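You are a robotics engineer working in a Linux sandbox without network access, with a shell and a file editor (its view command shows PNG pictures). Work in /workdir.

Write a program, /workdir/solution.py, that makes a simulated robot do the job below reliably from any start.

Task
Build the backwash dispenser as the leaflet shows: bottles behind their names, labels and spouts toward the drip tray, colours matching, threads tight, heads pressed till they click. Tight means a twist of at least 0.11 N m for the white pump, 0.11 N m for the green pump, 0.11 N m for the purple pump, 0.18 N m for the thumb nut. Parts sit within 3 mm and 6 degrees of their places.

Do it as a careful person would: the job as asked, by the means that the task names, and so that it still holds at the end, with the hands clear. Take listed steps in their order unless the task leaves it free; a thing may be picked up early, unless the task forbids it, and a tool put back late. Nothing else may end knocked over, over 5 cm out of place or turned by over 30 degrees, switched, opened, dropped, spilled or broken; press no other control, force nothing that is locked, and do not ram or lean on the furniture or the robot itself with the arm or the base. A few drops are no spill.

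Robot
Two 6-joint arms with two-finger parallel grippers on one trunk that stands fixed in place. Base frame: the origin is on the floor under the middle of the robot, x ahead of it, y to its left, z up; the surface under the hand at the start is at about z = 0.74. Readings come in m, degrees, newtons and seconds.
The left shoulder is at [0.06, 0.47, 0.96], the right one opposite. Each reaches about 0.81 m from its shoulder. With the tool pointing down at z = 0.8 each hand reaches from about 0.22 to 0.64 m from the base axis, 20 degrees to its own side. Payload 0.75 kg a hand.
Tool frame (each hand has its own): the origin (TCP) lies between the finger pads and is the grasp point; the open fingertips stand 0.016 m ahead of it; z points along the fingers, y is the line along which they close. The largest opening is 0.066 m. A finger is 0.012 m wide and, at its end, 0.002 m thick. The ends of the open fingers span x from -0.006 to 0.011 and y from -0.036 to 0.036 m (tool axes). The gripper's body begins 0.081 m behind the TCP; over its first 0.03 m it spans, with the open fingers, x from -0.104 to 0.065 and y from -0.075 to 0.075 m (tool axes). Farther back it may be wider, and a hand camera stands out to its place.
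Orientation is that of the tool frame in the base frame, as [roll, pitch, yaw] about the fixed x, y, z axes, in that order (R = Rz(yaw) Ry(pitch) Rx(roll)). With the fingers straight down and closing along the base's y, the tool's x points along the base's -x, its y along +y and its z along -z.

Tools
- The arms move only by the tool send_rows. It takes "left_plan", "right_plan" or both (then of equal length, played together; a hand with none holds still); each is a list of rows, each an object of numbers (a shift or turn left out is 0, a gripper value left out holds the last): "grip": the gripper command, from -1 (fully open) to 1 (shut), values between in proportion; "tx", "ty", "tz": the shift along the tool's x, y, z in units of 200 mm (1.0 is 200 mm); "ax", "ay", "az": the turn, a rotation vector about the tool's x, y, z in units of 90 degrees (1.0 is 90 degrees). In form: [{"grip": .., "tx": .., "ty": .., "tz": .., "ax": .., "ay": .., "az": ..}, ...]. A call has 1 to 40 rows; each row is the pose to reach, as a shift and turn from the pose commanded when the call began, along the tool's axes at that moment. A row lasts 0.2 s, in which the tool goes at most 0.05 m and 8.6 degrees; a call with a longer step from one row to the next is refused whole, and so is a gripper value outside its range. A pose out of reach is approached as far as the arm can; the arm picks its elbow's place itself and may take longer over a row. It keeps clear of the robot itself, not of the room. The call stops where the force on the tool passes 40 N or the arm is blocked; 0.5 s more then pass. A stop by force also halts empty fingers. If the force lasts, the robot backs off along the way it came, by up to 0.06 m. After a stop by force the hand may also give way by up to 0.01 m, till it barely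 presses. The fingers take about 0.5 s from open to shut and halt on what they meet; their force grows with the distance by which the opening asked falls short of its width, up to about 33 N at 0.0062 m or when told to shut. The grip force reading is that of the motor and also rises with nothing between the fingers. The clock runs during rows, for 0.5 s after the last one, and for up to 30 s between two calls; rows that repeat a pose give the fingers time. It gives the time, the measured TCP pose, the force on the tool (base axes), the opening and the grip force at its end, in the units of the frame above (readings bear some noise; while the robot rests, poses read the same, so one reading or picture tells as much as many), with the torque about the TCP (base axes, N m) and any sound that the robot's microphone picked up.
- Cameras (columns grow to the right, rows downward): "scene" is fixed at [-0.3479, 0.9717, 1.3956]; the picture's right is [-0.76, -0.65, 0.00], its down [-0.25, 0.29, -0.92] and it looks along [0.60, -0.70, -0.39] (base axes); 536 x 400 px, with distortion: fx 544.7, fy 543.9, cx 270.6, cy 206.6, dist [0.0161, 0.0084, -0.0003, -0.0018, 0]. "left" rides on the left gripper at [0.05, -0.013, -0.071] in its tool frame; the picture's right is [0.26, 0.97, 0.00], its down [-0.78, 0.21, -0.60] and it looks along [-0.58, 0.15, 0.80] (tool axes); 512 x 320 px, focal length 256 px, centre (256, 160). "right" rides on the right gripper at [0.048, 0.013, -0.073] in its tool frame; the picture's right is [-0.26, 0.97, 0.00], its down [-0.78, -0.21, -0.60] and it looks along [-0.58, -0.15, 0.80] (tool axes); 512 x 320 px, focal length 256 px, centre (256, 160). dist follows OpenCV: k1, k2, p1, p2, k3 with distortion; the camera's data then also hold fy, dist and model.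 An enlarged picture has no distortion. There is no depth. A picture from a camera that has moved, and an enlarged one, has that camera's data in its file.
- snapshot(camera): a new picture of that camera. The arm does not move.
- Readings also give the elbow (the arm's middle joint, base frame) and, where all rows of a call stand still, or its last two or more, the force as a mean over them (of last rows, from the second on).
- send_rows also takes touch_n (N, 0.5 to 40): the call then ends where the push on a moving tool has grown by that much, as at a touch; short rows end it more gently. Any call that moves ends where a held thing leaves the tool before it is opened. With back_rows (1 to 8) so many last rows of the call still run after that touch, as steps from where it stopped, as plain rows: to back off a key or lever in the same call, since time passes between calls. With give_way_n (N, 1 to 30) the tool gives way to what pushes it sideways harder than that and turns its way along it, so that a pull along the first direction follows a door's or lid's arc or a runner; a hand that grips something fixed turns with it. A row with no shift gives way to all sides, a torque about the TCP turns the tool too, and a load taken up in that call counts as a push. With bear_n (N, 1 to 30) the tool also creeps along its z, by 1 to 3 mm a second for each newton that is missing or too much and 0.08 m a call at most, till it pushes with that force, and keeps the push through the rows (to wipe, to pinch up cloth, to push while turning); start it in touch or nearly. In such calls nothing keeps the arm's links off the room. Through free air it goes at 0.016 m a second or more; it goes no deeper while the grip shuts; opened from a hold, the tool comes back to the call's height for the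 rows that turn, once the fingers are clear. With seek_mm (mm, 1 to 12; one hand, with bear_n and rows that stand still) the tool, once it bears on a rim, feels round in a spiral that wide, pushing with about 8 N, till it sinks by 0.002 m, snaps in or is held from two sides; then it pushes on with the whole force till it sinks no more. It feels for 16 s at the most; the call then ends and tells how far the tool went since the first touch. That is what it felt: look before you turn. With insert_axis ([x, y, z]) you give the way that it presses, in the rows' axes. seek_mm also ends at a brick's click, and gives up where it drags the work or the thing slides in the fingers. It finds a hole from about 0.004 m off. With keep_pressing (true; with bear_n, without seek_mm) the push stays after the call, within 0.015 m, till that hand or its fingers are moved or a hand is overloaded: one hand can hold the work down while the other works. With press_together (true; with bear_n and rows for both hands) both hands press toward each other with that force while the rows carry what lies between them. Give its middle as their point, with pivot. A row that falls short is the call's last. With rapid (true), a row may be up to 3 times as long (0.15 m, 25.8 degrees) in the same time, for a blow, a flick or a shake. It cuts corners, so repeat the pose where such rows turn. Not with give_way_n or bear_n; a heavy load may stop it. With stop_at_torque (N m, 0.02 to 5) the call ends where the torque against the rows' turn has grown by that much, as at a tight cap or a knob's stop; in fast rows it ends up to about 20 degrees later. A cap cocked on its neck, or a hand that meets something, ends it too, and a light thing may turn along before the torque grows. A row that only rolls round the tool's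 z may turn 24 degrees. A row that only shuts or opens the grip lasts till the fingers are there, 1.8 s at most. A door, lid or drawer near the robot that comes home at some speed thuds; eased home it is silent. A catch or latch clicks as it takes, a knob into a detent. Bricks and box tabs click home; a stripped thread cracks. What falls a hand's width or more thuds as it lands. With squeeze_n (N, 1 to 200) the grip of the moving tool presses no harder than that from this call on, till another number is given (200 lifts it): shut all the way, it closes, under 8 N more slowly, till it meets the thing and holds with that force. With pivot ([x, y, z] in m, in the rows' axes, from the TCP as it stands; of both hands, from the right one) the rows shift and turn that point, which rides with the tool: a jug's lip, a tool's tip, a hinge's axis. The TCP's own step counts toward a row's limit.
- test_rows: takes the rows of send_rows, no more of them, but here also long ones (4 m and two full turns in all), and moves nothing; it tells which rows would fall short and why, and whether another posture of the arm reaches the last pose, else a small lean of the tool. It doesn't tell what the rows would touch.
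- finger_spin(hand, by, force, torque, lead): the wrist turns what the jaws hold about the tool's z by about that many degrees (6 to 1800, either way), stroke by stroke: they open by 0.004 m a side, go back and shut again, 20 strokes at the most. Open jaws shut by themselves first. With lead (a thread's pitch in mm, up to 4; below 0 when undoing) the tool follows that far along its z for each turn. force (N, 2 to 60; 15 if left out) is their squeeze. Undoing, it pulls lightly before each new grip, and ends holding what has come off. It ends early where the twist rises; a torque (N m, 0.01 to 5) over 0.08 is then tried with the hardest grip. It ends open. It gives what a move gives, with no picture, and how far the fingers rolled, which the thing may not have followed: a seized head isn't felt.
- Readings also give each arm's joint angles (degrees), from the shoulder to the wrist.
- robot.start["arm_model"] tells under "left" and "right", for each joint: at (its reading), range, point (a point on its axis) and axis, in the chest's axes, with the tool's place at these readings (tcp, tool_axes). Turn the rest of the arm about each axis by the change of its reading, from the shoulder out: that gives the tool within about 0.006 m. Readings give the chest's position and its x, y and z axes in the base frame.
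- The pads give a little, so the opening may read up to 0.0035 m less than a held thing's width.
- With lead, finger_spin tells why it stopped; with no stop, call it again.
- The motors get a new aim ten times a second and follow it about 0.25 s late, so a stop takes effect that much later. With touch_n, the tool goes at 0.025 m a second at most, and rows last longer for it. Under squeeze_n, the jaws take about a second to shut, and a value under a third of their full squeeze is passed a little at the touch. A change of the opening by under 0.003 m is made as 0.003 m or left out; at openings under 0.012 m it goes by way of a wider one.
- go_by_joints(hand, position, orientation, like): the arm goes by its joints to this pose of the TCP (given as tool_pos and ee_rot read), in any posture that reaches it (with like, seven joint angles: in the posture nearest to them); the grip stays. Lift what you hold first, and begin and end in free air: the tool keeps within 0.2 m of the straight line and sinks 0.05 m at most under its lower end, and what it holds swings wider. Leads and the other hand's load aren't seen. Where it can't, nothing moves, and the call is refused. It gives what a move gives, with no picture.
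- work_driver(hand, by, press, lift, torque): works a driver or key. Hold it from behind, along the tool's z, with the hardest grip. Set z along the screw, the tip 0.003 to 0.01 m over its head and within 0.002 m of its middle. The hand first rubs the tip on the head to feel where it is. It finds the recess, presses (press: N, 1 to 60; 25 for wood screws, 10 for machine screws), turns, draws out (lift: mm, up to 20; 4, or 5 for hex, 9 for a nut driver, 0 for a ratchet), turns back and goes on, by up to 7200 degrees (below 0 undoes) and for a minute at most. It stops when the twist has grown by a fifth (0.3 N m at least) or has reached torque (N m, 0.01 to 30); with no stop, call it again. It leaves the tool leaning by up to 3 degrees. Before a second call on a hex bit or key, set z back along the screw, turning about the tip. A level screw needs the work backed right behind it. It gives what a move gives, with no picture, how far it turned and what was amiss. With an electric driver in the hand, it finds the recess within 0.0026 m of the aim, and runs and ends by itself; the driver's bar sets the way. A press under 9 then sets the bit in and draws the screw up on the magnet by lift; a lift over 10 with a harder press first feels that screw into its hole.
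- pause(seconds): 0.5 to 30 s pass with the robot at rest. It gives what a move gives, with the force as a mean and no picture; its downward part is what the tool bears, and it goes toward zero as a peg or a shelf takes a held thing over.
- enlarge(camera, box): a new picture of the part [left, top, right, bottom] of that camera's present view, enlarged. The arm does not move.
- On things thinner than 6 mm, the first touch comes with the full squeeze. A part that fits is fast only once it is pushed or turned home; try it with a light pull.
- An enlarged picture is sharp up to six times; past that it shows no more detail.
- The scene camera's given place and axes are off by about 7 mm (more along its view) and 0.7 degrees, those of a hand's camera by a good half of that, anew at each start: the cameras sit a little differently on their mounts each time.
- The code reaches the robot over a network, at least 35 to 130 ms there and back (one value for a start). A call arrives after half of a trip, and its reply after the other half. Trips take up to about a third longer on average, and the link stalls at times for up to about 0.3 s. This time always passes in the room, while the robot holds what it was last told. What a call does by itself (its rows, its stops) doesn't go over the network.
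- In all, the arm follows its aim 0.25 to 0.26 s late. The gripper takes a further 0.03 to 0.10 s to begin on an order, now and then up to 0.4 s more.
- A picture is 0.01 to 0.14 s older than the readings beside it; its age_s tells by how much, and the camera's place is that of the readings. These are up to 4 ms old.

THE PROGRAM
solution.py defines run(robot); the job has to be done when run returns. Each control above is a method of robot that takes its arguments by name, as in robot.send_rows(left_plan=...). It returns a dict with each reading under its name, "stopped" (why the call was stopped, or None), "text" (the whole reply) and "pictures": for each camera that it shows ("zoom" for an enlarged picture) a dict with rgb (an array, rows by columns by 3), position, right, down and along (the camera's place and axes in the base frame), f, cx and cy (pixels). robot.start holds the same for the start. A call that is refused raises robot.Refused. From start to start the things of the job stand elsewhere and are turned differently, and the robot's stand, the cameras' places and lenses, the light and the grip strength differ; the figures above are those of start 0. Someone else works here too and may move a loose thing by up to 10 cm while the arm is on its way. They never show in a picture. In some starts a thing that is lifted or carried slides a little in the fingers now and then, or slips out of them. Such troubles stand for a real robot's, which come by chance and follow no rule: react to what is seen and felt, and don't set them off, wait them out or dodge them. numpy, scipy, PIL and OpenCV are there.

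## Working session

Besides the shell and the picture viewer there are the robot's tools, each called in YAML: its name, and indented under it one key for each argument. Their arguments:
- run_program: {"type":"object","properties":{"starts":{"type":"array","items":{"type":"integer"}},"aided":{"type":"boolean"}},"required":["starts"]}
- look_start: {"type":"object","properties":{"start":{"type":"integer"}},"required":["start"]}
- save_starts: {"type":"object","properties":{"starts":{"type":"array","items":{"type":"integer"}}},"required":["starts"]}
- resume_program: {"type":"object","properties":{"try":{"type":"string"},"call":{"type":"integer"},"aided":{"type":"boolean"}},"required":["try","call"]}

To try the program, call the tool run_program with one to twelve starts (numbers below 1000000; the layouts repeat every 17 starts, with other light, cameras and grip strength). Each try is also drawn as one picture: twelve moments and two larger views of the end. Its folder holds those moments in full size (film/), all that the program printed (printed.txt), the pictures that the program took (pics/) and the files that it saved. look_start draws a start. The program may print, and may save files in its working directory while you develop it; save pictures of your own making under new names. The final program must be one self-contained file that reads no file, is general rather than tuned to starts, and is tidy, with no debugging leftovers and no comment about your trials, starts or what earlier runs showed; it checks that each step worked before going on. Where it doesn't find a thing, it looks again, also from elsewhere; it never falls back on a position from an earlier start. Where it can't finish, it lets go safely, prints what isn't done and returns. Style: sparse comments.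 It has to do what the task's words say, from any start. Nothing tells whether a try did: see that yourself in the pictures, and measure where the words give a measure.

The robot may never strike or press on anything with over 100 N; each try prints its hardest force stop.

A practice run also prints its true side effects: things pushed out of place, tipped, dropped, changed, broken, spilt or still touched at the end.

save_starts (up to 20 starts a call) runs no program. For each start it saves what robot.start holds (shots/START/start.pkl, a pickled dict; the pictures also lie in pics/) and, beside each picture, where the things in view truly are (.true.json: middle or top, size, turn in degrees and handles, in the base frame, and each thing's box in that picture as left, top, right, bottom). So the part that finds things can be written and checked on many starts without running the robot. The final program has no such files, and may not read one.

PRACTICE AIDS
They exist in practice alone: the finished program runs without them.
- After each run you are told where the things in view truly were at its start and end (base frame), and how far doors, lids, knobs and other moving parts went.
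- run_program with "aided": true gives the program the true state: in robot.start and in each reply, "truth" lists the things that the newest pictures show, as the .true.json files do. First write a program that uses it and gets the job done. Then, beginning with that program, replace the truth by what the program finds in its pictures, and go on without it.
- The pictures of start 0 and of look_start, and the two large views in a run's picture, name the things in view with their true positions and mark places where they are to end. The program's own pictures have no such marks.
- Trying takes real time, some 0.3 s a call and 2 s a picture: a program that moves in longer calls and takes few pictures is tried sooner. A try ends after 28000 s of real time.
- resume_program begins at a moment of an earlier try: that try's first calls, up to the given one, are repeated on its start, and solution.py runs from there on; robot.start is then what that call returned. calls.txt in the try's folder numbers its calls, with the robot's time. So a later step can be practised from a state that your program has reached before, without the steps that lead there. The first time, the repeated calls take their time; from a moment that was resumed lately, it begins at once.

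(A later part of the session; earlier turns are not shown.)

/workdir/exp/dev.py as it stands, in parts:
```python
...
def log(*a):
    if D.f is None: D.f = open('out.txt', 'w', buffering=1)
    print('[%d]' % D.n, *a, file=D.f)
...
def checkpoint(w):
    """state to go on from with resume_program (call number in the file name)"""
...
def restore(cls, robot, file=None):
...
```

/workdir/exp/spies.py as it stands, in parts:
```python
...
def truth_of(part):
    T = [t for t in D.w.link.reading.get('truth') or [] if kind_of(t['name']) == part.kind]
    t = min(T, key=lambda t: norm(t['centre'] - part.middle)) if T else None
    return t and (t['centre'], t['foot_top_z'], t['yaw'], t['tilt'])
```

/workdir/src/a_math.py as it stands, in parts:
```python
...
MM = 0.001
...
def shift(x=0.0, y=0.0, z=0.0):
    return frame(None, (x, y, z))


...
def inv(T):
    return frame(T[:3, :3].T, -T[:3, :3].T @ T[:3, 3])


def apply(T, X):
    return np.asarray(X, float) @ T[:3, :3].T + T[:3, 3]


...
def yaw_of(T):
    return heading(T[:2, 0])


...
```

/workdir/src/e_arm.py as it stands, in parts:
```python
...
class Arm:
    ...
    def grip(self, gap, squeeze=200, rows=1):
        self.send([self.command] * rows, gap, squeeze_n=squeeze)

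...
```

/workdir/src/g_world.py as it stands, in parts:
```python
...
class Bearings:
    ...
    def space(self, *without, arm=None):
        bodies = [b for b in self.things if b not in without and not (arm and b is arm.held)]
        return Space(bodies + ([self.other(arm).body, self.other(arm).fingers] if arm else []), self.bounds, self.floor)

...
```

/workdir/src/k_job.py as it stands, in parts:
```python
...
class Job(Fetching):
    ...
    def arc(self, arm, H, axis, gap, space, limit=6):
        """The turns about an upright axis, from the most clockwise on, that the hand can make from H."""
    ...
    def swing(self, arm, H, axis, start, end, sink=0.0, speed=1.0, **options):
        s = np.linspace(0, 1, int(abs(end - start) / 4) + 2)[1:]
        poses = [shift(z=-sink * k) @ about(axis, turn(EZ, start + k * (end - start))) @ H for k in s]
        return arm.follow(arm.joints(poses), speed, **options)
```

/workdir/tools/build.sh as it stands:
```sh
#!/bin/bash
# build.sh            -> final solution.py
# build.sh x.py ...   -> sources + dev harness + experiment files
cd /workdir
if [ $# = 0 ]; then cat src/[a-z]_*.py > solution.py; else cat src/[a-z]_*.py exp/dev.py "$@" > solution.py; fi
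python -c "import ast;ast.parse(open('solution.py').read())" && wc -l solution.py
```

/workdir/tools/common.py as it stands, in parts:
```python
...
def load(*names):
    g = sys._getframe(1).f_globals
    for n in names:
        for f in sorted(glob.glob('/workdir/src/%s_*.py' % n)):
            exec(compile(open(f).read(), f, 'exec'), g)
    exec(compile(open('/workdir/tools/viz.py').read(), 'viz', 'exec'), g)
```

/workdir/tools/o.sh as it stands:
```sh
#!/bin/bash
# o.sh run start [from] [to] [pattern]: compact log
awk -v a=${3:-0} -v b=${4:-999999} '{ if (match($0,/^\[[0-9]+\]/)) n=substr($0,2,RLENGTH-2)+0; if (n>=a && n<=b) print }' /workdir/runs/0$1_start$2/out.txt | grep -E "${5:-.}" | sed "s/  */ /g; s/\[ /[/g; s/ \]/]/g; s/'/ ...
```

```bash
cd /workdir && W=200 tools/o.sh 21 35 | head -120
```

```text
[4] plan ==== green pump left cost 3.9 relay grasp [-24.6 -3. 9.7] yaw -75.0 tilt 90.0 lean 15/16 q [-55. 51. 63. 17. 55. -57.] [0. 21. 124. 28. 40. -137.]
[6] track (True, green pump, 0.95 47, [1.04 -0.64 0.63] mm [1.05 0.37 0.] deg, [-0. 0. -0.04] mm [-0. -0. -0.] deg)
[8] track (True, green pump, 0.92 43, [0.37 0.31 -0.07] mm [-0.09 0.22 0.] deg, [0. -0. -0.02] mm [-0. -0. -0.] deg)
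[10] take (True, green pump, gap 18.9 of 19.4, [-1.27 -0.04 0.81] mm [0.03 -0.27 -0.14] deg)
[12] measure (0.85 38, [-0.08 -0.14 0.27] mm [-0.5 1.14 -0.1] deg, sd, [1.19 0.25 0.77] mm [0.5 4.03 0.26] deg, gap 18.9, ([0. , 0.8, -2.1]))
[14] measure (0.95 36, [-0.71 0.25 1.] mm [-0.41 0.58 -0.39] deg, sd, [1.18 0.26 0.76] mm [0.5 4.02 0.26] deg, gap 18.9, ([1.6, 0.2, 1.6]))
[19] plan ==== tray left cost 5.0 direct grasp [0. 33. 19.9] yaw -90.0 tilt 150.0 lean 30/30 q [-46. 54. 67. -26. 40. -121.] [-27. 57. 59. -28. 54. -104.]
[21] track (True, tray, 0.93 34, [-4.3 -5.26 0.03] mm [0.01 0. 0.13] deg, [-0.16 -0.01 1.13] mm [0. -0. 0.] deg)
[23] track (True, tray, 0.92 35, [-0.28 2.5 -0.01] mm [-0.01 0. -0.04] deg, [0.04 -0. -0.26] mm [0. -0.02 0.] deg)
[25] take (True, tray, gap 45.0 of 46.0, [0.22 1.23 0.07] mm [0.03 0.06 0.12] deg)
[27] measure (0.90 24, [-1.08 1.3 2.02] mm [0.08 3.04 0.17] deg, sd, [2.77 0.22 1.79] mm [1.72 0.65 1.01] deg, gap 45.0, ([0.4, -0.2, -2.1]))
[29] measure (0.84 24, [0.13 -0.14 -0.21] mm [-0.01 -0.09 -0.01] deg, sd, [2.78 0.22 1.78] mm [1.72 0.67 1.01] deg, gap 45.0, ([-6. , 2.3, 0.1]))
[31] watch (0.90, [0.69 -0.11 0.94] mm [0.32 -0.28 0.08] deg)
[34] sight [2.9 3.05 38.98 -0.39 -3.59 1.17] sc 0.68/95 stand 0.91 F [-5.3 2.9 0.4] err [0.2 1.1 2.] tilt 3
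[38] sight [-0.77 -2.14 14.2 -0.43 0.98 -0.35] sc 0.78/91 stand 0.93 F [-6.3 3.1 0.7] err [0.5 -0.2 1.2] tilt 5
[53] sink False [-0.3 -0.8 1.5 0.3 1.9 -0.1] [-12.8 6.5 15.1]
[59] sink False [-0.2 -0.8 1.4 0.6 1.8 -0.1] [-12.8 7.1 14.1]
[62] sight [-0.67 -0.22 3.07 0.36 3.9 -0.25] sc 0.97/74 stand 0.93 F [-12.8 7.1 14.1] err [-0. 0.6 1.] tilt 4
[64] * send_rows stopped in row 1 (left hand): the force on the tool passed its limit at 40 N (the readings are from after the stop); the commanded pose is now the measured one None
[69] sight [-0.91 -0.75 1.31 0.44 1.48 0.78] sc 0.89/92 stand 0.91 F [5.3 -2.7 -1.5] err [0.4 0.1 1.3] tilt 0
[69] checkpoint 69
[69] plan ==== grid left cost 1.8 direct grasp [6. -35. 29.3] yaw 180.0 tilt 160.0 lean 20/20 q [-36. 46. 78. -9. 72. -38.] [-40. 52. 62. 21. 51. 127.]
[72] track (True, grid, 0.96 112, [-4.31 -0.23 0.02] mm [0.02 -0.01 0.14] deg, [-0.08 -0. 0.97] mm [0.06 0.03 0.02] deg)
[74] track (True, grid, 0.87 76, [-0.22 0.42 0.] mm [0.02 0.01 -0.04] deg, [-0.01 -0. 0.08] mm [0.07 -0.02 0.02] deg)
[76] take (True, grid, gap 22.9 of 24.0, [0.02 -0.09 -0.1] mm [0.07 -0.14 0.02] deg)
[78] measure (0.92 61, [0.1 -0.38 0.54] mm [0.1 -1.68 -0.05] deg, sd, [0.24 0.63 0.39] mm [0.54 0.86 0.23] deg, gap 22.9, ([0.6, 0. , -3.4]))
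[81] measure (0.87 63, [0.37 0.11 -0.56] mm [0.22 -0.1 -0.03] deg, sd, [0.24 0.38 0.33] mm [0.39 0.9 0.17] deg, gap 22.9, ([0.1, -0.4, 0.4]))
[83] watch (0.90, [0.44 1.09 -0.15] mm [0.29 -0.04 0.11] deg)
[86] sight [1.52 -3.24 39.97 -0.46 0.08 0.85] sc 0.89/256 stand 0.93 F [0.5 -1.2 1.3] err [-0.7 -0. 1.] tilt 1
[90] sight [-0.73 2.16 21.9 0.22 0.65 -0.34] sc 0.84/256 stand 0.93 F [-2.3 1.8 -0.5] err [-0.3 0.9 0.9] tilt 1
[98] sink False [0.8 -0.5 15.4 -0.1 1. 0.1] [-5.4 3.9 2.5]
[99] wiggle (([-1.5, 1.5, 6.4, 1. , 1.3, -0.3]), array([2. , -1.9, 0.9]))
[103] sink True [0.9 -0.8 0.5 0.1 0.4 -0.1] [0.5 -0.3 9.1]
[106] sight [-0.06 1.04 1.83 -0.35 -3.55 0.03] sc 0.84/185 stand 0.93 F [0.5 -0.3 9.1] err [0.1 0.8 1.8] tilt 0
[113] sight [0.01 0.78 1.08 -0.4 -0.66 0.22] sc 0.84/322 stand 0.94 F [5.2 -5.1 -0.2] err [-0.8 0.1 1.1] tilt 0
[113] checkpoint 113
[113] plan ==== purple bottle left cost 3.3 direct grasp [-5. 1.8 111.7] yaw -20.0 tilt 127.5 lean 52/52 q [-39. 19. 127. 97. 42. 41.] [-45. 56. 52. 48. 30. 121.]
[116] track (True, purple bottle, 0.68 80, [-0.52 -1.85 -0.02] mm [0.03 0.01 0.66] deg, [0.19 0. -0.56] mm [-0.05 0.08 -0.07] deg)
[118] track (True, purple bottle, 0.70 60, [0.1 -0.03 -0.03] mm [0.05 -0.06 -0.03] deg, [0.2 0.01 -0.63] mm [-0.11 -0.1 -0.14] deg)
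[120] take (True, purple bottle, gap 22.9 of 24.6, [0.61 -0.07 0.36] mm [0.1 0.1 0.49] deg)
[122] measure (0.81 28, [1.46 0.23 -1.32] mm [-0.38 3.24 0.34] deg, sd, [0.6 0.32 0.7] mm [1.04 0.67 1.2] deg, gap 22.9, ([0.2, 0.6, -3.1]))
[124] measure (0.83 26, [-0.37 0.36 -0.23] mm [-2.46 -1.39 0.61] deg, sd, [0.49 0.37 0.76] mm [0.94 0.62 1.3] deg, gap 22.9, ([-5.2, 5.9, 0.5]))
[126] watch (0.89, [-1.87 1.43 -2.48] mm [0.41 -0.05 -0.01] deg)
[129] sight [-7.65 1.9 54.84 1.45 3.05 -1.32] sc 0.87/151 stand 0.90 F [-4.8 5.2 0.2] err [-0.3 0.8 0.7] tilt 3
[133] sight [3.1 -0.56 21.25 -0.25 0.17 0.42] sc 0.92/148 stand 0.89 F [1.5 -0.8 1.3] err [0.4 0.5 0.2] tilt 0
[141] sink True [0.7 -0.6 0.5 -0.1 -0.3 -0.1] [0.3 0.1 1.3]
[141] sink True [0.7 -0.6 0.5 -0.1 -0.3 -0.1] [0.3 0.1 1.3]
[144] sight [-0.34 -1.12 0.87 -0. -0.11 0.01] sc 0.92/133 stand 0.89 F [0.3 0.1 1.3] err [-0.3 0.5 0.9] tilt 0
[151] sight [-0.3 0.49 0.53 0.17 0.11 -0.71] sc 0.91/221 stand 0.89 F [3.5 -5. -2.5] err [-0.1 -0. 0.5] tilt 0
[151] checkpoint 151
[151] plan ==== white bottle left cost 0.8 direct grasp [0.9 -0.5 117.2] yaw 150.0 tilt 150.0 lean 30/30 q [5. 20. 110. -35. 36. 76.] [-30. 45. 63. 5. 43. -3.]
[154] track (True, white bottle, 0.85 28, [3.82 -2.14 -0.02] mm [0.01 0.02 -0.72] deg, [-0.12 -0. -0.87] mm [-0.02 -0.05 0.01] deg)
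[156] track (True, white bottle, 0.91 40, [-1.4 0.5 0.04] mm [-0.03 0.03 -1.07] deg, [0.22 0.01 1.59] mm [-0.12 -0.02 0.07] deg)
[159] take (True, white bottle, gap 23.2 of 24.6, [-2.11 0.65 0.45] mm [-0.43 0.27 0.2] deg)
[161] measure (0.92 30, [0.31 1.03 -1.31] mm [-0.68 0.86 -0.51] deg, sd, [0.36 0.19 0.58] mm [0.49 0.75 0.83] deg, gap 23.2, ([0.3, 0.2, -2.3]))
[163] measure (0.95 31, [0.15 -0.05 -0.21] mm [-0.09 -0.01 0.03] deg, sd, [0.35 0.19 0.55] mm [0.49 0.71 0.84] deg, gap 23.2, ([-0.9, 0.3, 0.7]))
[165] watch (0.90, [0.87 -0.17 -0.67] mm [0.37 -0.07 -0.09] deg)
[168] sight [2.65 5.55 62.16 -0.25 -1.11 6.36] sc 0.78/146 stand 0.91 F [0.5 -0.8 0.2] err [-2. 1.3 0.1] tilt 1
[172] sight [2.36 -0.5 18.86 0.28 0.16 -3.69] sc 0.85/157 stand 0.89 F [0.5 -0.6 0.6] err [-1.6 1.8 -0.1] tilt 0
[182] sink False [2.3 -1.2 9. -1.1 0.9 -0.3] [2.2 -0.9 6.]
[183] wiggle (([2.3, 0.3, 8.2, 0.4, 0.5, 0.1]), array([0.9, 0.2, 6.7]))
[189] sink False [0.9 0.7 8.1 0.4 0.9 -0.1] [-5. 3.7 3.5]
[190] wiggle (([1.7, 1. , 7.8, 0.5, 0.7, -0.1]), array([-0.2, 0.9, 8.5]))
[193] sight [4.59 0.82 7.83 0.99 -0.76 -0.81] sc 0.78/168 stand 0.94 F [-0.2 0.9 8.5] err [-0.4 1.5 -1.2] tilt 1
[198] sight [-1.2 -1.75 16.44 -0.97 -0.44 -1.96] sc 0.79/169 stand 0.94 F [-4.6 2.5 -0.3] err [-0.8 0.8 0.4] tilt 1
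[208] sink True [-0.3 -0.1 0.5 -1.1 0.1 -0.3] [-3.5 2.5 2.5]
[208] sink True [-0.3 -0.1 0.5 -1.1 0.1 -0.3] [-3.5 2.5 2.5]
[211] sight [-1.14 1.29 0.2 -0.35 0.76 1.08] sc 0.78/152 stand 0.94 F [-3.5 2.5 2.5] err [-0.5 1.2 -0.8] tilt 1
[218] sight [-0.34 -0.95 0.27 -0.34 0.08 1.66] sc 0.85/191 stand 0.91 F [5.9 -2.9 0.1] err [-0.4 -0.1 0.3] tilt 0
[218] checkpoint 218
[218] plan ==== green bottle left cost 1.7 direct grasp [-0.3 0.1 117.3] yaw 160.0 tilt 135.0 lean 45/45 q [12. 15. 127. -60. 50. 125.] [-39. 47. 64. 34. 29. -44.]
[221] track (True, green bottle, 0.83 36, [2.58 -2.11 -0.] mm [0.02 0.01 -0.29] deg, [-0.01 0. -0.14] mm [0.03 -0.04 -0.04] deg)
[223] track (True, green bottle, 0.85 38, [-2.56 0.76 0.03] mm [0.02 0.01 1.29] deg, [0.25 -0. 0.81] mm [0.03 -0.06 -0.03] deg)
[225] take (True, green bottle, gap 23.2 of 24.6, [-0.98 -0.61 1.29] mm [0.15 -0.14 0.2] deg)
[227] measure (0.92 27, [-0.51 -0.39 0.78] mm [-0.49 2.45 0.22] deg, sd, [0.47 0.37 0.57] mm [0.81 0.87 0.71] deg, gap 23.2, ([-0.3, 0.3, -3.5]))
[227] Traceback (most recent call last):
 File "solution.py", line 2175, in run
 try: main(robot)
 ~~~~^^^^^^^
 File "solution.py", line 2249, in run
 w.install(p); checkpoint(w)
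 ~~~~~~~~~^^^
 File "solution.py", line 2092, in install
 self.hover(arm, part, move.goal)
 ~~~~~~~~~~^^^^^^^^^^^^^^^^^^^^^^
 File "solution.py", line 2064, in hover
 self.go(arm, arm.joints(self.carrying(arm, shift(z=RISE[part.kind]) @ goal)), 0.7)
 ~~~~~~~^^^^^^^^^^^^^^^^^^^^^^^^^^^^^^^^^^^^^^^^^^^^^^^^^^^^^^^^^^^^^^^^^^^^^^^^^^^
 File "solution.py", line 1335, in go
 self.travel(arm, q, speed)
 ~~~~~~~~~~~^^^^^^^^^^^^^^^
 File "solution.py", line 1344, in travel
 stopped = arm.follow(self.space(arm=arm).route(arm, q, round(float(arm.gap))), speed)
 ~~~~~~~~~~~~~~~~~~~~~~~~~^^^^^^^^^^^^^^^^^^^^^^^^^^^^^^^
 File "solution.py", line 1185, in route
 raise Trouble(fthe {arm.name} arm finds no free way)
<run_path>.Trouble: the left arm finds no free way
[227] end: real 214 s, cpu 18 s, clock None
```

```bash
cd /workdir && W=200 tools/o.sh 21 36 | tail -50; ls runs/021_start36 | head -40
```

```text
[4] plan ==== nut right cost 2.0 relay grasp [4.4 -1.6 20.5] yaw 160.0 tilt 172.5 lean 7/8 q [6. 21. 130. 7. 36. 21.] [52. 47. 75. 10. 59. 70.]
[6] track (True, nut, 0.90 15, [-0.18 -0.16 -0.01] mm [-0. -0. -0.] deg, [0.02 0. -0.42] mm [-0. 0. -0.] deg)
[8] track (True, nut, 0.94 16, [0.17 -0.26 -0.01] mm [-0. 0. -0.] deg, [0.02 0. -0.57] mm [-0. 0. -0.] deg)
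[10] take (True, nut, gap 26.2 of 27.0, [0.08 -0.58 0.1] mm [-0.14 -0.2 0.25] deg)
[12] measure (0.90 12, [0.03 -0.79 0.08] mm [0.07 -0.17 -0.02] deg, sd, [0.65 0.31 1.07] mm [1.73 2.51 1.99] deg, gap 26.2, ([-0.3, -0.6, -2.7]))
[14] measure (0.89 12, [0.13 0.03 -0.33] mm [-0.29 -0.37 -0.06] deg, sd, [0.64 0.31 1.07] mm [1.75 2.52 1.99] deg, gap 26.2, ([-2.9, -3.7, -0.6]))
[19] plan ==== nut left cost 0.9 direct grasp [0.5 1.4 21.5] yaw 70.0 tilt 150.0 lean 30/30 q [-52. 53. 67. -38. 46. 82.] [-29. 43. 64. -6. 40. 5.]
[22] track (True, nut, 0.94 18, [-1.45 1.71 -0.01] mm [0. -0. 0.] deg, [-0.05 0.01 -0.24] mm [0. -0.01 0.] deg)
[24] track (True, nut, 0.95 18, [-0.05 -0.41 0.] mm [0. -0. 0.] deg, [0.01 -0. 0.06] mm [-0. -0.01 0.] deg)
[26] take (True, nut, gap 26.2 of 27.0, [0.63 0.24 -0.25] mm [0.2 0.13 -0.47] deg)
[28] measure (0.94 15, [-1.08 0.32 0.98] mm [0.42 -0.76 -0.24] deg, sd, [0.72 0.36 1.23] mm [1.66 1.94 1.9] deg, gap 26.2, ([-0.5, -0.1, -1.9]))
[30] measure (0.93 14, [0.32 0.02 -0.31] mm [-0.01 0.68 0.] deg, sd, [0.74 0.36 1.24] mm [1.65 1.93 1.9] deg, gap 26.2, ([-0.9, -0.1, -3.1]))
[32] watch (0.86, [-0.95 0.28 -0.73] mm [-0.21 -0.19 -0.06] deg)
[35] sight [-2.25 -1.11 40.69 -0.11 -0.09 0.19] sc 0.89/28 stand 0.88 F [1. -0.4 -2.6] err [-0.3 0.7 -0.1] tilt 0
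[35] checkpoint 35
[39] sight [-0.19 -0.89 25.54 -0.21 0.08 0.53] sc 0.89/29 stand 0.88 F [1.1 0.5 1.5] err [-1.1 0.7 -0.2] tilt 0
[40] e [1.1 -0.5 25.3 -0.2 -0.3 0.6] [1. 1. 1.] [1.1 -1. 1.4]
[41] e [-0.7 0.7 22.3 0.2 0.2 0.5] [1. 1. 1.] [1.3 -1.2 0.9]
[42] e [-1.2 0.7 19.5 0.2 0.3 0.4] [1. 1. 1.] [-0.6 0.6 1.]
[43] e [-0.8 0.4 18.9 0.2 0.3 0.4] [1. 1. 1.] [-1.5 0.1 0.9]
[44] e [0.8 -0.2 17.1 -0. -0.3 0.4] [1. 1. 1.] [0.2 0.5 1.]
[45] e [0.9 -0.2 16. -0.1 -0.4 0.5] [1. 1. 1.] [0.5 -0.5 0.8]
[46] e [0.4 -0.3 13.3 -0.1 -0.3 0.4] [1. 1. 1.] [0.4 -1.5 0.7]
[47] e [-0.8 0.4 9.4 0.2 0.1 0.4] [1. 1. 1.] [-1.9 0.5 0.5]
[48] e [-0.6 0.3 6.2 0.2 0.2 0.4] [1. 1. 1.] [-1.8 0.5 0.9]
[49] e [-0.5 0.3 6. 0.2 0.2 0.4] [1. 1. 1.] [-5.8 3.2 4.2]
[50] e [-0.4 0.3 6. 0.2 0.2 0.4] [1. 1. 1.] [-6.6 4. 5.5]
[51] e [-0.4 0.2 5.9 0.2 0.2 0.4] [1. 1. 1.] [-8.3 4.2 6.1]
[52] e [-0.3 0.1 5.9 0.1 0.1 0.4] [1. 1. 1.] [-7.6 5.1 7.2]
[53] e [-0.2 0. 5.8 0.1 0.1 0.4] [1. 1. 1.] [-9.6 5.4 9.8]
[54] e [0.6 -0.2 5.7 -0.2 -0.4 0.5] [1. 1. 1.] [-9.2 5.8 13.4]
[54] sink False [0.6 -0.2 5.7 -0.2 -0.4 0.5] [-9.2 5.8 13.4]
[55] e [0.4 0. 5.8 -0.2 -0.4 0.6] [1. 1. 1.] [-8.3 4.2 11.1]
[56] e [0.3 -0.1 5.7 -0.3 -0.3 0.5] [1. 1. 1.] [-6.5 4.6 11.2]
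[57] e [-0.2 -0.1 5.8 -0.2 -0.2 0.4] [1. 1. 1.] [-9.3 4.5 9.4]
[58] e [-0.1 -0.1 5.8 -0.2 -0.2 0.4] [1. 1. 1.] [-6.7 4.1 9.2]
[59] e [-0.2 -0.1 5.8 -0.2 -0.2 0.4] [1. 1. 1.] [-9.4 4.6 7.7]
[60] e [-0.1 -0.2 5.8 -0.2 -0.2 0.4] [1. 1. 1.] [-6.8 4.3 10.3]
[60] sink False [-0.1 -0.2 5.8 -0.2 -0.2 0.4] [-6.8 4.3 10.3]
[63] sight [0.02 -0.08 6.69 0.01 -0.55 0.35] sc 0.96/29 stand 0.89 F [-6.8 4.3 10.3] err [-0.8 0. 0.9] tilt 0
[63] enter True ([0.617, 0.147, 0.87], [0.862, 0.879], 85.0, 0)
[63] checkpoint 63
[63] end: real 51 s, cpu 3 s, clock None
calls.txt
film
film.png
log.pkl
out.txt
p00006w.pkl
p00008w.pkl
p00012w.pkl
p00014w.pkl
p00022w.pkl
p00024w.pkl
p00028w.pkl
p00030w.pkl
p00032w.pkl
p00033w.pkl
p00034w.pkl
p00035z.pkl
p00037w.pkl
p00038w.pkl
p00039z.pkl
p00061w.pkl
p00062w.pkl
p00063z.pkl
pics
printed.txt
solution.py
state00035.pkl
state00063.pkl
```

```bash
cd /workdir && python - <<'E'
import pickle, numpy as np
np.set_printoptions(precision=2, suppress=True, linewidth=200)
L=pickle.load(open('runs/021_start35/log.pkl','rb'))['calls']
for c in L:
    if 38<c['n']<67 and c['cmd']:
        print(c['n'], len(c['cmd']['left']), c['cmd']['left'][-1]-c['q']['left'], c['q']['left'], c['left_contact_force'], c['left_wrist_torque'])
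print(L[63]['text'][:700])
E
cat runs/021_start35/printed.txt | tail
```

```text
39 1 [ 0.25 -0.55 -1.23 -0.07  0.19 -0.5 ] [ -27.55   58.96   50.48  -23.12   63.53 -110.54] [-6.6, 3.1, 0.4] [-0.02, -0.01, -0.03]
40 1 [ 0.22 -0.87 -0.71 -0.04 -0.22 -0.59] [ -27.52   59.6    49.88  -23.13   63.5  -110.49] [-7.3, 3.2, 0.8] [-0.06, -0.02, 0.0]
41 1 [ 0.22 -0.58 -0.69  0.02 -0.38 -0.44] [ -27.5    59.8    49.51  -23.19   63.84 -110.79] [-8.8, 4.5, 4.5] [-0.32, -0.1, -0.12]
42 1 [ 0.26 -0.43 -0.78 -0.03 -0.24 -0.46] [ -27.53   59.85   49.39  -23.07   63.92 -110.9 ] [-4.3, 2.5, 2.3] [-0.13, 0.02, -0.17]
43 1 [ 0.24 -0.29 -0.86  0.12 -0.18 -0.58] [ -27.53   59.85   49.39  -23.07   63.92 -110.9 ] [-3.8, 2.3, 3.0] [-0.17, 0.04, -0.17]
44 1 [ 0.26 -0.4  -0.82  0.22 -0.21 -0.23] [ -27.55   60.06   49.36  -23.11   63.97 -111.31] [-7.3, 3.5, 4.2] [-0.34, -0.06, -0.08]
45 1 [ 0.24 -0.31 -0.79  0.37 -0.44  0.4 ] [ -27.55   60.2    49.3   -23.16   63.95 -111.34] [-8.1, 3.1, 4.7] [-0.27, -0.03, 0.11]
46 1 [ 0.22 -0.52 -0.28  0.4  -0.92  0.65] [ -27.52   60.6    48.77  -23.11   64.31 -111.4 ] [-11.3, 5.7, 5.9] [-0.22, -0.12, 0.33]
47 1 [ 0.21 -0.59 -0.23  0.49 -1.04  0.58] [ -27.49   61.     48.41  -23.11   64.54 -111.27] [-12.7, 5.3, 6.1] [-0.23, -0.08, 0.6]
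48 1 [ 0.25 -0.32 -0.34  0.39 -1.16  0.77] [ -27.52   61.09   48.31  -23.     64.58 -111.35] [-11.1, 4.0, 8.3] [-0.08, 0.07, 0.37]
49 1 [ 0.26 -0.09 -0.58  0.47 -1.09  0.8 ] [ -27.54   61.     48.49  -22.98   64.39 -111.35] [-12.6, 6.3, 8.7] [0.0, 0.05, 0.49]
50 1 [ 0.21 -0.03 -0.52  0.63 -1.27  0.84] [ -27.51   60.99   48.53  -23.09   64.34 -111.25] [-14.3, 7.1, 10.5] [0.04, 0.02, 0.53]
51 1 [ 0.26  0.09 -0.54  0.62 -1.36  1.  ] [ -27.53   60.98   48.58  -23.09   64.3  -111.26] [-15.0, 7.6, 12.4] [0.02, -0.08, 0.55]
52 1 [ 0.23  0.09 -0.39  0.73 -1.62  1.  ] [ -27.52   61.05   48.46  -23.09   64.39 -111.18] [-12.8, 6.1, 14.9] [0.08, 0.05, 0.6]
53 1 [ 0.26  0.31 -0.64  0.78 -1.49  1.01] [ -27.54   60.96   48.64  -23.07   64.2  -111.17] [-12.8, 6.5, 15.1] [0.11, 0.07, 0.64]
54 1 [ 0.24 -0.3  -0.41  0.54 -1.05  0.63] [ -27.55   60.97   48.61  -23.06   64.21 -111.19] [-8.7, 5.3, 13.6] [0.15, -0.09, 0.54]
55 1 [ 0.23 -0.21 -0.43  0.64 -1.14  0.67] [ -27.55   60.97   48.61  -23.06   64.21 -111.19] [-8.8, 5.2, 12.5] [0.13, -0.06, 0.53]
56 1 [ 0.26 -0.15 -0.33  0.6  -1.33  0.83] [ -27.58   61.01   48.51  -22.95   64.3  -111.29] [-7.9, 3.9, 13.8] [-0.19, 0.01, 0.46]
57 1 [ 0.25  0.01 -0.5   0.72 -1.29  0.73] [ -27.59   60.95   48.62  -22.92   64.19 -111.2 ] [-11.5, 6.3, 15.0] [-0.16, -0.06, 0.35]
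58 1 [ 0.27  0.   -0.28  0.68 -1.56  0.89] [ -27.61   61.01   48.47  -22.8    64.3  -111.32] [-16.5, 8.7, 14.3] [-0.23, -0.11, 0.47]
59 1 [ 0.46  0.22 -0.37  0.06 -1.5   1.25] [ -27.61   61.01   48.47  -22.8    64.3  -111.32] [-12.8, 7.1, 14.1] [0.17, 0.01, 0.57]
63 2 [-0.06 -1.15 -0.19  0.31 -0.61  0.26] [ -27.63   60.96   48.55  -22.8    64.26 -111.32] [-1.1, 2.3, 7.6] [-0.09, -0.04, 0.22]
64 2 [-0.01 -0.98 -0.36  0.43 -0.88  0.25] [ -27.68   60.79   48.72  -22.92   64.53 -111.31] [-1.2, 0.5, -0.8] [-0.03, 0.02, 0.0]
65 9 [ 0.3  -1.02  0.01  0.05  0.82  0.02] [ -25.42   53.44   51.95  -22.07   67.28 -110.43] [8.0, -3.6, -1.5] [-0.01, -0.03, 0.04]
66 1 [ 0.18 -1.09  0.14 -0.01  0.31  0.06] [ -25.31   53.5    51.82  -22.01   67.78 -110.47] [5.3, -2.7, -1.5] [-0.02, -0.04, 0.04]
clock: 81.0
left_tool_pos: [0.5581, 0.1292, 0.7686]
left_ee_rot: [175.9, -21.6, -86.7]
left_contact_force: [-1.2, 0.5, -0.8]
left_mean force: [-2.15, 2.07, 8.83]
left_wrist_torque: [-0.03, 0.02, 0.0]
left_finger_gap: 0.0552
left_grasp_force: 0.1
left_joint angles: [27.7, 60.9, 0.0, 48.6, 23.0, 64.6, 111.2]
left_elbow: [0.3179, 0.335, 1.054]
right_tool_pos: [0.4217, 0.0134, 0.8558]
right_ee_rot: [-139.7, 7.7, -102.4]
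right_contact_force: [1.5, 2.6, -0.9]
right_mean force: [-2.27, -5.41, 0.48]
right_wrist_torque: [-0.06, 0.01, -0.07]
right_finger_gap: 0.066
right_grasp_force: 0.0
right_joint angles: [64.8, 48.2, 0.0, 63.0, -44.6, 60.0, 10.2]
right_elbow: [0.1719, -0.2319, 1.115]
left joints al
<run_path>.Trouble: the left arm finds no free way
```

```bash
cd /workdir && cat tmp/m23.py tools/common.py && python - <<'E'
import pickle
T=pickle.load(open('runs/021_start36/log.pkl','rb'))['truth']
for k,v in T.items():
    if 'nut' in k or 'white' in k: print(k,v)
E
cat > exp/e13.py <<'E'
@guarded
def run(robot):
    w = restore(Job, robot, '/workdir/runs/021_start36/state00063.pkl')
    arm = next(a for a in w.arms if a.held); part = arm.held
    axis = part.p; H = arm.hand.T
    lo, hi = w.arc(arm, H, axis, 36, w.space(part, arm=arm)); log('arc', lo, hi)
    def show(s): log(s, truth_of(part), 'hand', (apply(arm.hand.T @ inv(H), axis) - axis) / MM, '%.1f' % yaw_of(arm.hand.T @ inv(H)), arm.force, arm.torque, 'gap %.1f' % arm.gap, w.link.reading[arm.name + '_grasp_force'])
    lo, hi = max(lo, -60), min(hi, 60)
    z = -0.002
    w.swing(arm, shift(z=z) @ H, axis, 0, lo, free=False); show('first')
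    for k in range(26):
        arm.grip(37); 
        w.swing(arm, shift(z=z) @ H, axis, lo, hi); show('  back')
        arm.grip(0, 12)
        w.swing(arm, shift(z=z) @ H, axis, hi, lo, free=False); show('turn')
        t = truth_of(part)
        if t: z = t[0][2] - 0.871
    checkpoint(w)
E
tools/build.sh exp/spies.py exp/e13.py
```

```text
import sys,traceback; sys.path.insert(0,'tools')
from common import *; load(*'abcdefghij'); exec(open('tools/data.py').read())
class Dry(Fetching):
    s=''
    def take(s,p,m): s.s+=int(m.cost>4.5 or p.kind in('bar','pump'))*(' %s%s:%s%.0f'%(p.kind[:2],(p.colour or ' ')[0].strip(),m.arm.name[0].upper(),m.cost)); s.p=p; return True
    def lift(s,a): pass
    def inspect(s,p): s.rough.discard(p)
    def seek_label(s,p): return True
    def put_down(s,a,g,gap): s.p.T=g; s.s+='>'
    def drag(s,h,goal):
        s.s+=' DRAG%.0f'%((goal[1,3]-h.p[1])/MM)
        for _ in range(3):
            pl=Planner(s.arms,h,s.space(h)); m=next(filter(None,(pl.along(h.T,[between(h.T,goal,k*j) for k in (1,.75,.5,.25)]) for j in (1,.7,.4))),None)
            s.s+='(%s)'%(m and '%.0f'%m.cost)
            if not m or norm(m.goal[:3,3]-goal[:3,3])<.001: break
            h.T=m.goal
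        h.T=goal
def world(n):
    w,_=replay_calibration(n,Dry); T=list(log_of(SURVEYS[n])['truth'].values())
    w.things=[Part(k,P,c) for k,c,P in pickle.load(open('tmp/things%d.pkl'%n,'rb'))]; w.stand=w.things[0]; w.floor=TABLE
    w.things=[b for b in w.things if b.kind not in('bottle','nut')]+[Part(kind_of(t['name']),true_pose(t),colour_of(t['name'])) for t in T if kind_of(t['name']) in('bottle','nut') and abs(t['centre'][1])<.68]
    if n==9: w.things[1].T=w.stand.T@shift(.17)
    w.parts=w.things[2:]
    bar=w.all('bar')[0]; bar.rel[2,3]=TABLE+.014; w.things.append(Part('rest',flat(*bar.p[:2],TABLE,yaw_of(bar.T))))
    w.bounds=min(w.stand.p[1]-.55,min(apply(p.T,p.shape.corners)[:,1].min() for p in w.parts)-.13),w.stand.p[1]+.7
    return w
if __name__=='__main__':
  for n in map(int,sys.argv[1:]):
    w=world(n); t0=time.time()
    try: w.clear_stand()
    except Trouble as e: w.s+=' [%s]'%e
    for kind in RISE:
        for p in w.all(kind):
            try: w.bring(p)
            except Trouble as e: w.s+=' [%s]'%e
            p.T=w.place(p); p.attach(w.stand)
    print(n,w.s,'%.0fs'%(time.time()-t0),flush=True)
import pickle, glob, sys, os, time
sys.path.insert(0,'/workdir/tools')
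from pm import mont
def load(*names):
    g = sys._getframe(1).f_globals
    for n in names:
        for f in sorted(glob.glob('/workdir/src/%s_*.py' % n)):
            exec(compile(open(f).read(), f, 'exec'), g)
    exec(compile(open('/workdir/tools/viz.py').read(), 'viz', 'exec'), g)
white pump {'name': 'white pump', 'centre': [0.41, -0.349, 0.752], 'size': [0.034, 0.034, 0.139], 'yaw': 175.0, 'tilt': 82, 'foot_top_z': [0.726, 0.779], 'n': 63}
white pump head {'name': 'white pump head', 'centre': [0.497, -0.28, 0.749], 'size': [0.026, 0.059, 0.019], 'yaw': -78.0, 'tilt': 0, 'foot_top_z': [0.74, 0.759], 'n': 63}
thumb nut 12 {'name': 'thumb nut', 'centre': [0.358, -0.361, 0.748], 'size': [0.027, 0.027, 0.017], 'yaw': 86.0, 'tilt': 0, 'foot_top_z': [0.74, 0.757], 'n': 63}
thumb nut 13 {'name': 'thumb nut', 'centre': [0.344, -0.424, 0.749], 'size': [0.027, 0.027, 0.017], 'yaw': 6.0, 'tilt': 0, 'foot_top_z': [0.74, 0.757], 'n': 10}
thumb nut 18 {'name': 'thumb nut', 'centre': [0.345, -0.424, 0.8], 'size': [0.027, 0.027, 0.017], 'yaw': 7.0, 'tilt': 0, 'foot_top_z': [0.791, 0.808], 'n': 12}
thumb nut 19 {'name': 'thumb nut', 'centre': [0.348, -0.049, 0.795], 'size': [0.027, 0.027, 0.017], 'yaw': 4.0, 'tilt': 1, 'foot_top_z': [0.786, 0.803], 'n': 28}
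thumb nut 20 {'name': 'thumb nut', 'centre': [0.351, -0.05, 0.749], 'size': [0.027, 0.027, 0.017], 'yaw': 3.0, 'tilt': 0, 'foot_top_z': [0.74, 0.757], 'n': 26}
thumb nut 21 {'name': 'thumb nut', 'centre': [0.617, 0.147, 0.87], 'size': [0.027, 0.027, 0.017], 'yaw': 85.0, 'tilt': 0, 'foot_top_z': [0.862, 0.879], 'n': 63}
2259 solution.py
```

resume_program:
  try: "021_start36"
  call: 63
  aided: true

```text
start 36: the program ran to its end; ended at 275 s after 73 calls; force stops 0; side effects: bw nut is still touched; picture: runs/022_start36/film.png
truly, at the start (base frame, m): shampoo refill bottle middle [0.517, 0.334, 0.802], turned -85.0 degrees; conditioner refill bottle middle [0.525, 0.501, 0.802], turned -10.0 degrees; toner refill bottle middle [0.532, 0.232, 0.802], turned -130.0 degrees; locking bar middle [0.648, 0.342, 0.758], turned -93.0 degrees; drip tray middle [0.433, -0.097, 0.749], turned 82.0 degrees; drip grid middle [0.371, 0.336, 0.755], turned 88.0 degrees; white pump middle [0.41, -0.349, 0.752], turned 175.0 degrees; white pump head middle [0.497, -0.28, 0.749], turned -78.0 degrees; green pump middle [0.383, -0.25, 0.752], turned 148.0 degrees; green pump head middle [0.495, -0.416, 0.749], turned 27.0 degrees; purple pump middle [0.645, -0.273, 0.756], turned -93.0 degrees; purple pump head middle [0.533, -0.194, 0.749], turned 54.0 degrees; thumb nut middle [0.358, -0.361, 0.748], turned 86.0 degrees; thumb nut middle [0.345, -0.423, 0.748], turned 5.0 degrees; dispenser stand middle [0.574, 0.021, 0.804], turned -93.0 degrees; pump holder middle [0.613, -0.282, 0.796], turned -93.0 degrees
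truly, at the end (base frame, m): shampoo refill bottle middle [0.517, 0.334, 0.802], turned -85.0 degrees; conditioner refill bottle middle [0.525, 0.501, 0.802], turned -10.0 degrees; toner refill bottle middle [0.532, 0.232, 0.802], turned -130.0 degrees; locking bar middle [0.648, 0.342, 0.758], turned -93.0 degrees; drip tray middle [0.433, -0.097, 0.749], turned 82.0 degrees; drip grid middle [0.371, 0.336, 0.755], turned 88.0 degrees; white pump middle [0.41, -0.349, 0.752], turned 175.0 degrees; white pump head middle [0.497, -0.28, 0.749], turned -78.0 degrees; green pump middle [0.383, -0.25, 0.752], turned 148.0 degrees; green pump head middle [0.495, -0.416, 0.749], turned 27.0 degrees; purple pump middle [0.645, -0.273, 0.756], turned -93.0 degrees; purple pump head middle [0.533, -0.194, 0.749], turned 54.0 degrees; thumb nut middle [0.358, -0.361, 0.748], turned 86.0 degrees; thumb nut middle [0.629, 0.15, 0.864], turned 94.0 degrees; dispenser stand middle [0.58, 0.027, 0.804], turned -96.0 degrees; bar rest middle [0.648, 0.342, 0.747], turned -93.0 degrees
<run_path>.Slipped: the nut slipped out
```

```bash
cd /workdir && W=220 tools/o.sh 22 36 | head -20
```

```text
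[63] arc -55 60
[64] first ([0.617, 0.147, 0.87], [0.862, 0.879], 31.0, 0) hand [1.66 -1.97 0.64] -54.6 [-5.9 0.6 1.9] [0.07 0.07 0.08] gap 26.2 32.8
[66] back ([0.617, 0.147, 0.87], [0.862, 0.879], 31.0, 0) hand [-0.78 -0.83 -3.39] 59.8 [-8. 5.4 -0.1] [-0.04 0.03 -0.08] gap 37.1 0.2
[68] turn ([0.617, 0.147, 0.87], [0.861, 0.879], -85.0, 0) hand [1.56 -0.43 -4.71] -54.9 [-4.2 0.9 -1.3] [-0.01 -0.01 0.12] gap 26.6 9.9
[70] back ([0.617, 0.147, 0.87], [0.861, 0.878], -85.0, 0) hand [-0.72 0.45 -0.88] 60.1 [-6.7 6.2 1.] [0. -0.01 -0.02] gap 36.5 0.1
[72] turn ([0.62, 0.146, 0.87], [0.861, 0.878], 155.0, 0) hand [4.61 -0.03 -2.02] -54.6 [-3.7 0.6 -2.1] [0. -0.13 0.11] gap 26.6 10.1
[74] back ([0.62, 0.146, 0.87], [0.861, 0.878], 155.0, 0) hand [0.79 -0.35 -0.94] 60.0 [-6.7 5.7 0.3] [-0.03 0.01 -0.06] gap 36.8 0.1
[76] turn ([0.62, 0.147, 0.869], [0.861, 0.878], 36.0, 0) hand [4.43 2.64 -2.34] -54.6 [-4.2 0.7 -0.6] [-0.01 -0.15 0.14] gap 26.6 10.4
[78] back ([0.62, 0.147, 0.869], [0.861, 0.878], 36.0, 0) hand [-0.2 0.11 -2.13] 59.9 [-7.1 5.9 -0.2] [-0.03 0.01 -0.04] gap 36.5 0.1
[80] turn ([0.62, 0.147, 0.869], [0.86, 0.878], -83.0, 0) hand [4.97 2.98 -3.82] -54.8 [-3.5 0.6 -1.5] [-0.04 -0.16 0.13] gap 26.6 10.4
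[82] back ([0.62, 0.147, 0.869], [0.86, 0.877], -83.0, 0) hand [0.38 0.31 -2.36] 60.0 [-6.5 6.1 -0.7] [-0.05 0.05 -0.03] gap 36.5 0.1
[84] turn ([0.62, 0.147, 0.869], [0.86, 0.877], 158.0, 0) hand [4.57 4.19 -3.63] -53.8 [-3.9 1.2 -2.] [-0.02 -0.1 0.15] gap 26.6 10.4
[86] back ([0.62, 0.147, 0.869], [0.86, 0.877], 158.0, 0) hand [-0.7 -0.57 -1.51] 60.1 [-8.1 5.6 0.1] [-0.03 0.04 -0.03] gap 36.5 0.0
[88] turn ([0.621, 0.147, 0.868], [0.86, 0.877], 37.0, 0) hand [5.87 3.53 -2.78] -54.2 [-4.7 0.8 -0.1] [0.06 -0.17 0.1] gap 26.6 10.2
[90] back ([0.621, 0.147, 0.868], [0.86, 0.877], 37.0, 0) hand [0.39 0.42 -3.17] 60.0 [-7.1 5.2 -0.6] [-0.04 0. -0.05] gap 36.5 0.1
[92] turn ([0.621, 0.148, 0.868], [0.86, 0.877], -84.0, 0) hand [5.13 4.16 -5.45] -54.4 [-3.9 1.3 -1.3] [-0.07 -0.14 0.15] gap 26.6 10.3
[94] back ([0.621, 0.148, 0.868], [0.859, 0.876], -84.0, 0) hand [-1.43 -0.82 -3.71] 60.0 [-7.4 5.9 0.2] [-0.04 0.01 -0.06] gap 36.5 0.1
[96] turn ([0.621, 0.148, 0.868], [0.859, 0.876], 157.0, 0) hand [6.05 4.81 -4.62] -54.5 [-4.2 0.2 -2.6] [0.04 -0.04 0.13] gap 26.6 10.2
[98] back ([0.621, 0.148, 0.868], [0.859, 0.876], 157.0, 0) hand [1.21 0.63 -2.4] 60.3 [-6.7 6.3 -0.4] [0. -0.02 -0.04] gap 36.5 0.1
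[100] turn ([0.621, 0.148, 0.867], [0.859, 0.876], 37.0, 0) hand [5.34 6.11 -5.72] -54.0 [-4.2 -0.2 -3.] [0.01 -0.13 0.17] gap 26.6 9.3
```

```bash
cd /workdir && W=220 tools/o.sh 22 36 101 999 'turn|\*|Slip' | head -20; python - <<'E'
import pickle, numpy as np
np.set_printoptions(precision=2, suppress=True, linewidth=200)
L=pickle.load(open('runs/022_start36/log.pkl','rb'))['calls']
for c in L:
    if (c['n']<74 or c['n']>125) and c['cmd']:
        print(c['n'], len(c['cmd']['left']), c['cmd']['left'][-1]-c['q']['left'], c['q']['left'].round(1), c['left_contact_force'], c['left_wrist_torque'], c['left_finger_gap'], c['left_grasp_force'])
E
```

```text
[104] turn ([0.621, 0.149, 0.867], [0.858, 0.876], -83.0, 0) hand [4.96 4.97 -5.63] -54.4 [-3.7 1.1 -1.9] [-0.02 -0.06 0.16] gap 26.6 10.4
[108] turn ([0.621, 0.149, 0.867], [0.858, 0.875], 155.0, 0) hand [5.3 3.78 -5.34] -54.9 [-4.2 1. -2.3] [0. -0.11 0.12] gap 26.6 10.2
[112] turn ([0.621, 0.149, 0.866], [0.858, 0.875], 38.0, 0) hand [5.68 5.59 -5.4] -53.7 [-4.4 1.5 -0.6] [-0.03 -0.08 0.14] gap 26.6 10.4
[116] turn ([0.621, 0.149, 0.866], [0.857, 0.875], -83.0, 0) hand [5.62 5.17 -7.02] -54.3 [-4.7 1.5 -0.6] [0.03 -0.03 0.14] gap 26.6 10.4
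[120] turn ([0.621, 0.15, 0.866], [0.857, 0.874], 155.0, 0) hand [5.72 4.42 -6.63] -55.0 [-3.9 0. -1.1] [-0.06 -0.08 0.19] gap 26.6 9.8
[124] turn ([0.621, 0.151, 0.865], [0.857, 0.874], 35.0, 0) hand [5.66 6.07 -7.] -55.1 [-4.9 1.1 -1.4] [-0.01 -0.12 0.16] gap 26.6 10.7
[128] turn ([0.621, 0.151, 0.865], [0.856, 0.874], -85.0, 0) hand [5.3 6.19 -7.38] -54.4 [-4.3 2.2 -3.6] [0. -0.05 0.13] gap 26.6 10.1
[132] turn ([0.623, 0.151, 0.865], [0.856, 0.873], 156.0, 0) hand [7.17 7.4 -7.09] -54.3 [-2.3 1.2 -1.6] [0. -0.03 0.18] gap 26.6 10.8
[136] * send_rows stopped in row 18 (left hand): the held thing left the tool; the commanded pose is now the measured one None
 w.swing(arm, shift(z=z) @ H, axis, hi, lo, free=False); show(turn)
 return arm.follow(arm.joints(poses), speed, **options)
 stopped = self.send(poses[:-1] + [fine[-1]] * (1 + rest), **options)
 raise Slipped(fthe {self.held} slipped out)
<run_path>.Slipped: the nut slipped out
64 10 [ 0.41 -0.48 -0.83 -0.15  0.32  0.47] [-20.9  57.4  35.2 -31.9  72.4  70.8] [-5.9, 0.6, 1.9] [0.07, 0.07, 0.08] 0.0262 32.8
65 1 [ 0.37 -0.62 -0.73 -0.14  0.37  0.16] [-20.9  57.5  35.1 -32.   72.3  71.1] [2.1, -1.3, 2.7] [0.0, 0.08, -0.01] 0.0371 0.1
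66 17 [-0.4  -0.27 -1.74  0.5   0.48 -0.39] [-37.5  57.5  35.2  22.9  72.6 -69.1] [-8.0, 5.4, -0.1] [-0.04, 0.03, -0.08] 0.0371 0.2
67 1 [-0.24 -0.71 -0.92  0.57  0.26 -0.23] [-37.7  58.   34.4  22.8  72.9 -69.2] [-1.9, 1.3, 0.0] [-0.03, -0.03, -0.02] 0.0266 10.0
68 18 [ 0.41 -0.61 -1.43 -0.31  0.88  0.2 ] [-21.   57.9  35.  -31.2  72.5  71. ] [-4.2, 0.9, -1.3] [-0.01, -0.01, 0.12] 0.0266 9.9
69 1 [ 0.32 -0.66 -1.36 -0.19  0.22  0.1 ] [-20.9  57.9  35.  -31.4  73.1  71.1] [-7.6, 2.6, -0.2] [0.01, -0.03, 0.05] 0.0365 0.0
70 18 [-0.27 -0.06 -2.21  0.12  0.54 -0.09] [-37.7  57.6  34.8  23.8  73.4 -69.4] [-6.7, 6.2, 1.0] [0.0, -0.01, -0.02] 0.0365 0.1
71 1 [ 0.12 -0.26 -1.81  0.03  0.68  0.09] [-38.1  57.8  34.4  23.9  73.2 -69.5] [3.1, -3.7, 6.0] [0.07, 0.11, 0.05] 0.0266 9.9
72 18 [ 0.29 -0.75 -1.08 -0.36  0.91  0.55] [-20.8  58.2  34.1 -31.6  72.6  70.9] [-3.7, 0.6, -2.1] [0.0, -0.13, 0.11] 0.0266 10.1
73 1 [ 0.28 -0.89 -0.75 -0.45  0.34  0.4 ] [-20.8  58.3  33.7 -31.5  73.2  71. ] [0.9, -0.1, 0.8] [-0.03, -0.03, 0.06] 0.0368 0.0
126 18 [-0.25 -0.13 -2.16  0.27  0.79 -0.21] [-37.7  58.6  33.8  23.5  73.3 -69.1] [-6.7, 7.1, -0.1] [0.0, 0.0, -0.06] 0.0365 0.1
127 1 [-0.17 -0.47 -1.48  0.27  0.4  -0.18] [-37.8  58.9  33.1  23.5  73.7 -69.2] [1.7, -2.4, 3.8] [0.1, 0.11, -0.01] 0.0266 9.7
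128 18 [-0.12 -0.27 -1.99 -0.55  1.22  0.24] [-20.3  57.8  35.7 -31.3  71.9  71.5] [-4.3, 2.2, -3.6] [0.0, -0.05, 0.13] 0.0266 10.1
129 1 [-0.14 -0.4  -1.66 -0.1   0.32 -0.13] [-20.3  57.9  35.4 -31.8  72.8  71.8] [-8.1, 2.8, -0.1] [0.03, -0.01, 0.02] 0.0365 0.1
130 18 [-0.4  -0.18 -1.99  0.55  0.66 -0.32] [-37.5  58.   34.9  23.2  72.8 -69.3] [-6.8, 6.6, -0.2] [-0.01, -0.04, -0.03] 0.0365 0.1
131 1 [-0.14 -0.71 -0.86  0.32  0.   -0.09] [-37.7  58.5  33.7  23.5  73.5 -69.6] [2.4, -1.7, 4.7] [0.11, 0.12, 0.04] 0.0266 9.8
132 18 [-0.36 -0.34 -1.71 -0.49  1.3  -0.  ] [-20.3  57.8  35.6 -31.1  71.6  71.6] [-2.3, 1.2, -1.6] [0.0, -0.03, 0.18] 0.0266 10.8
133 1 [-0.31 -0.28 -1.81 -0.41  0.49 -0.1 ] [-20.3  57.7  35.7 -31.2  72.5  71.7] [-8.8, 2.8, -0.3] [-0.05, -0.03, 0.01] 0.0365 0.1
134 18 [-0.28 -0.29 -1.84  0.16  0.39 -0.18] [-37.7  58.1  34.9  23.9  72.9 -69.6] [-6.9, 5.0, -0.4] [0.0, -0.02, -0.06] 0.0365 0.0
135 1 [-0.03 -0.65 -1.07  0.19 -0.   -0.13] [-38.   58.4  34.1  23.9  73.3 -69.6] [-2.7, 3.3, -0.2] [0.03, 0.1, -0.02] 0.0253 10.2
136 18 [-1.73 -0.49 -1.56 -0.82  0.27 -0.14] [-18.8  57.8  35.6 -31.2  72.4  71.9] [-0.6, -0.2, -0.4] [0.04, -0.02, 0.07] 0.0 0.1
```

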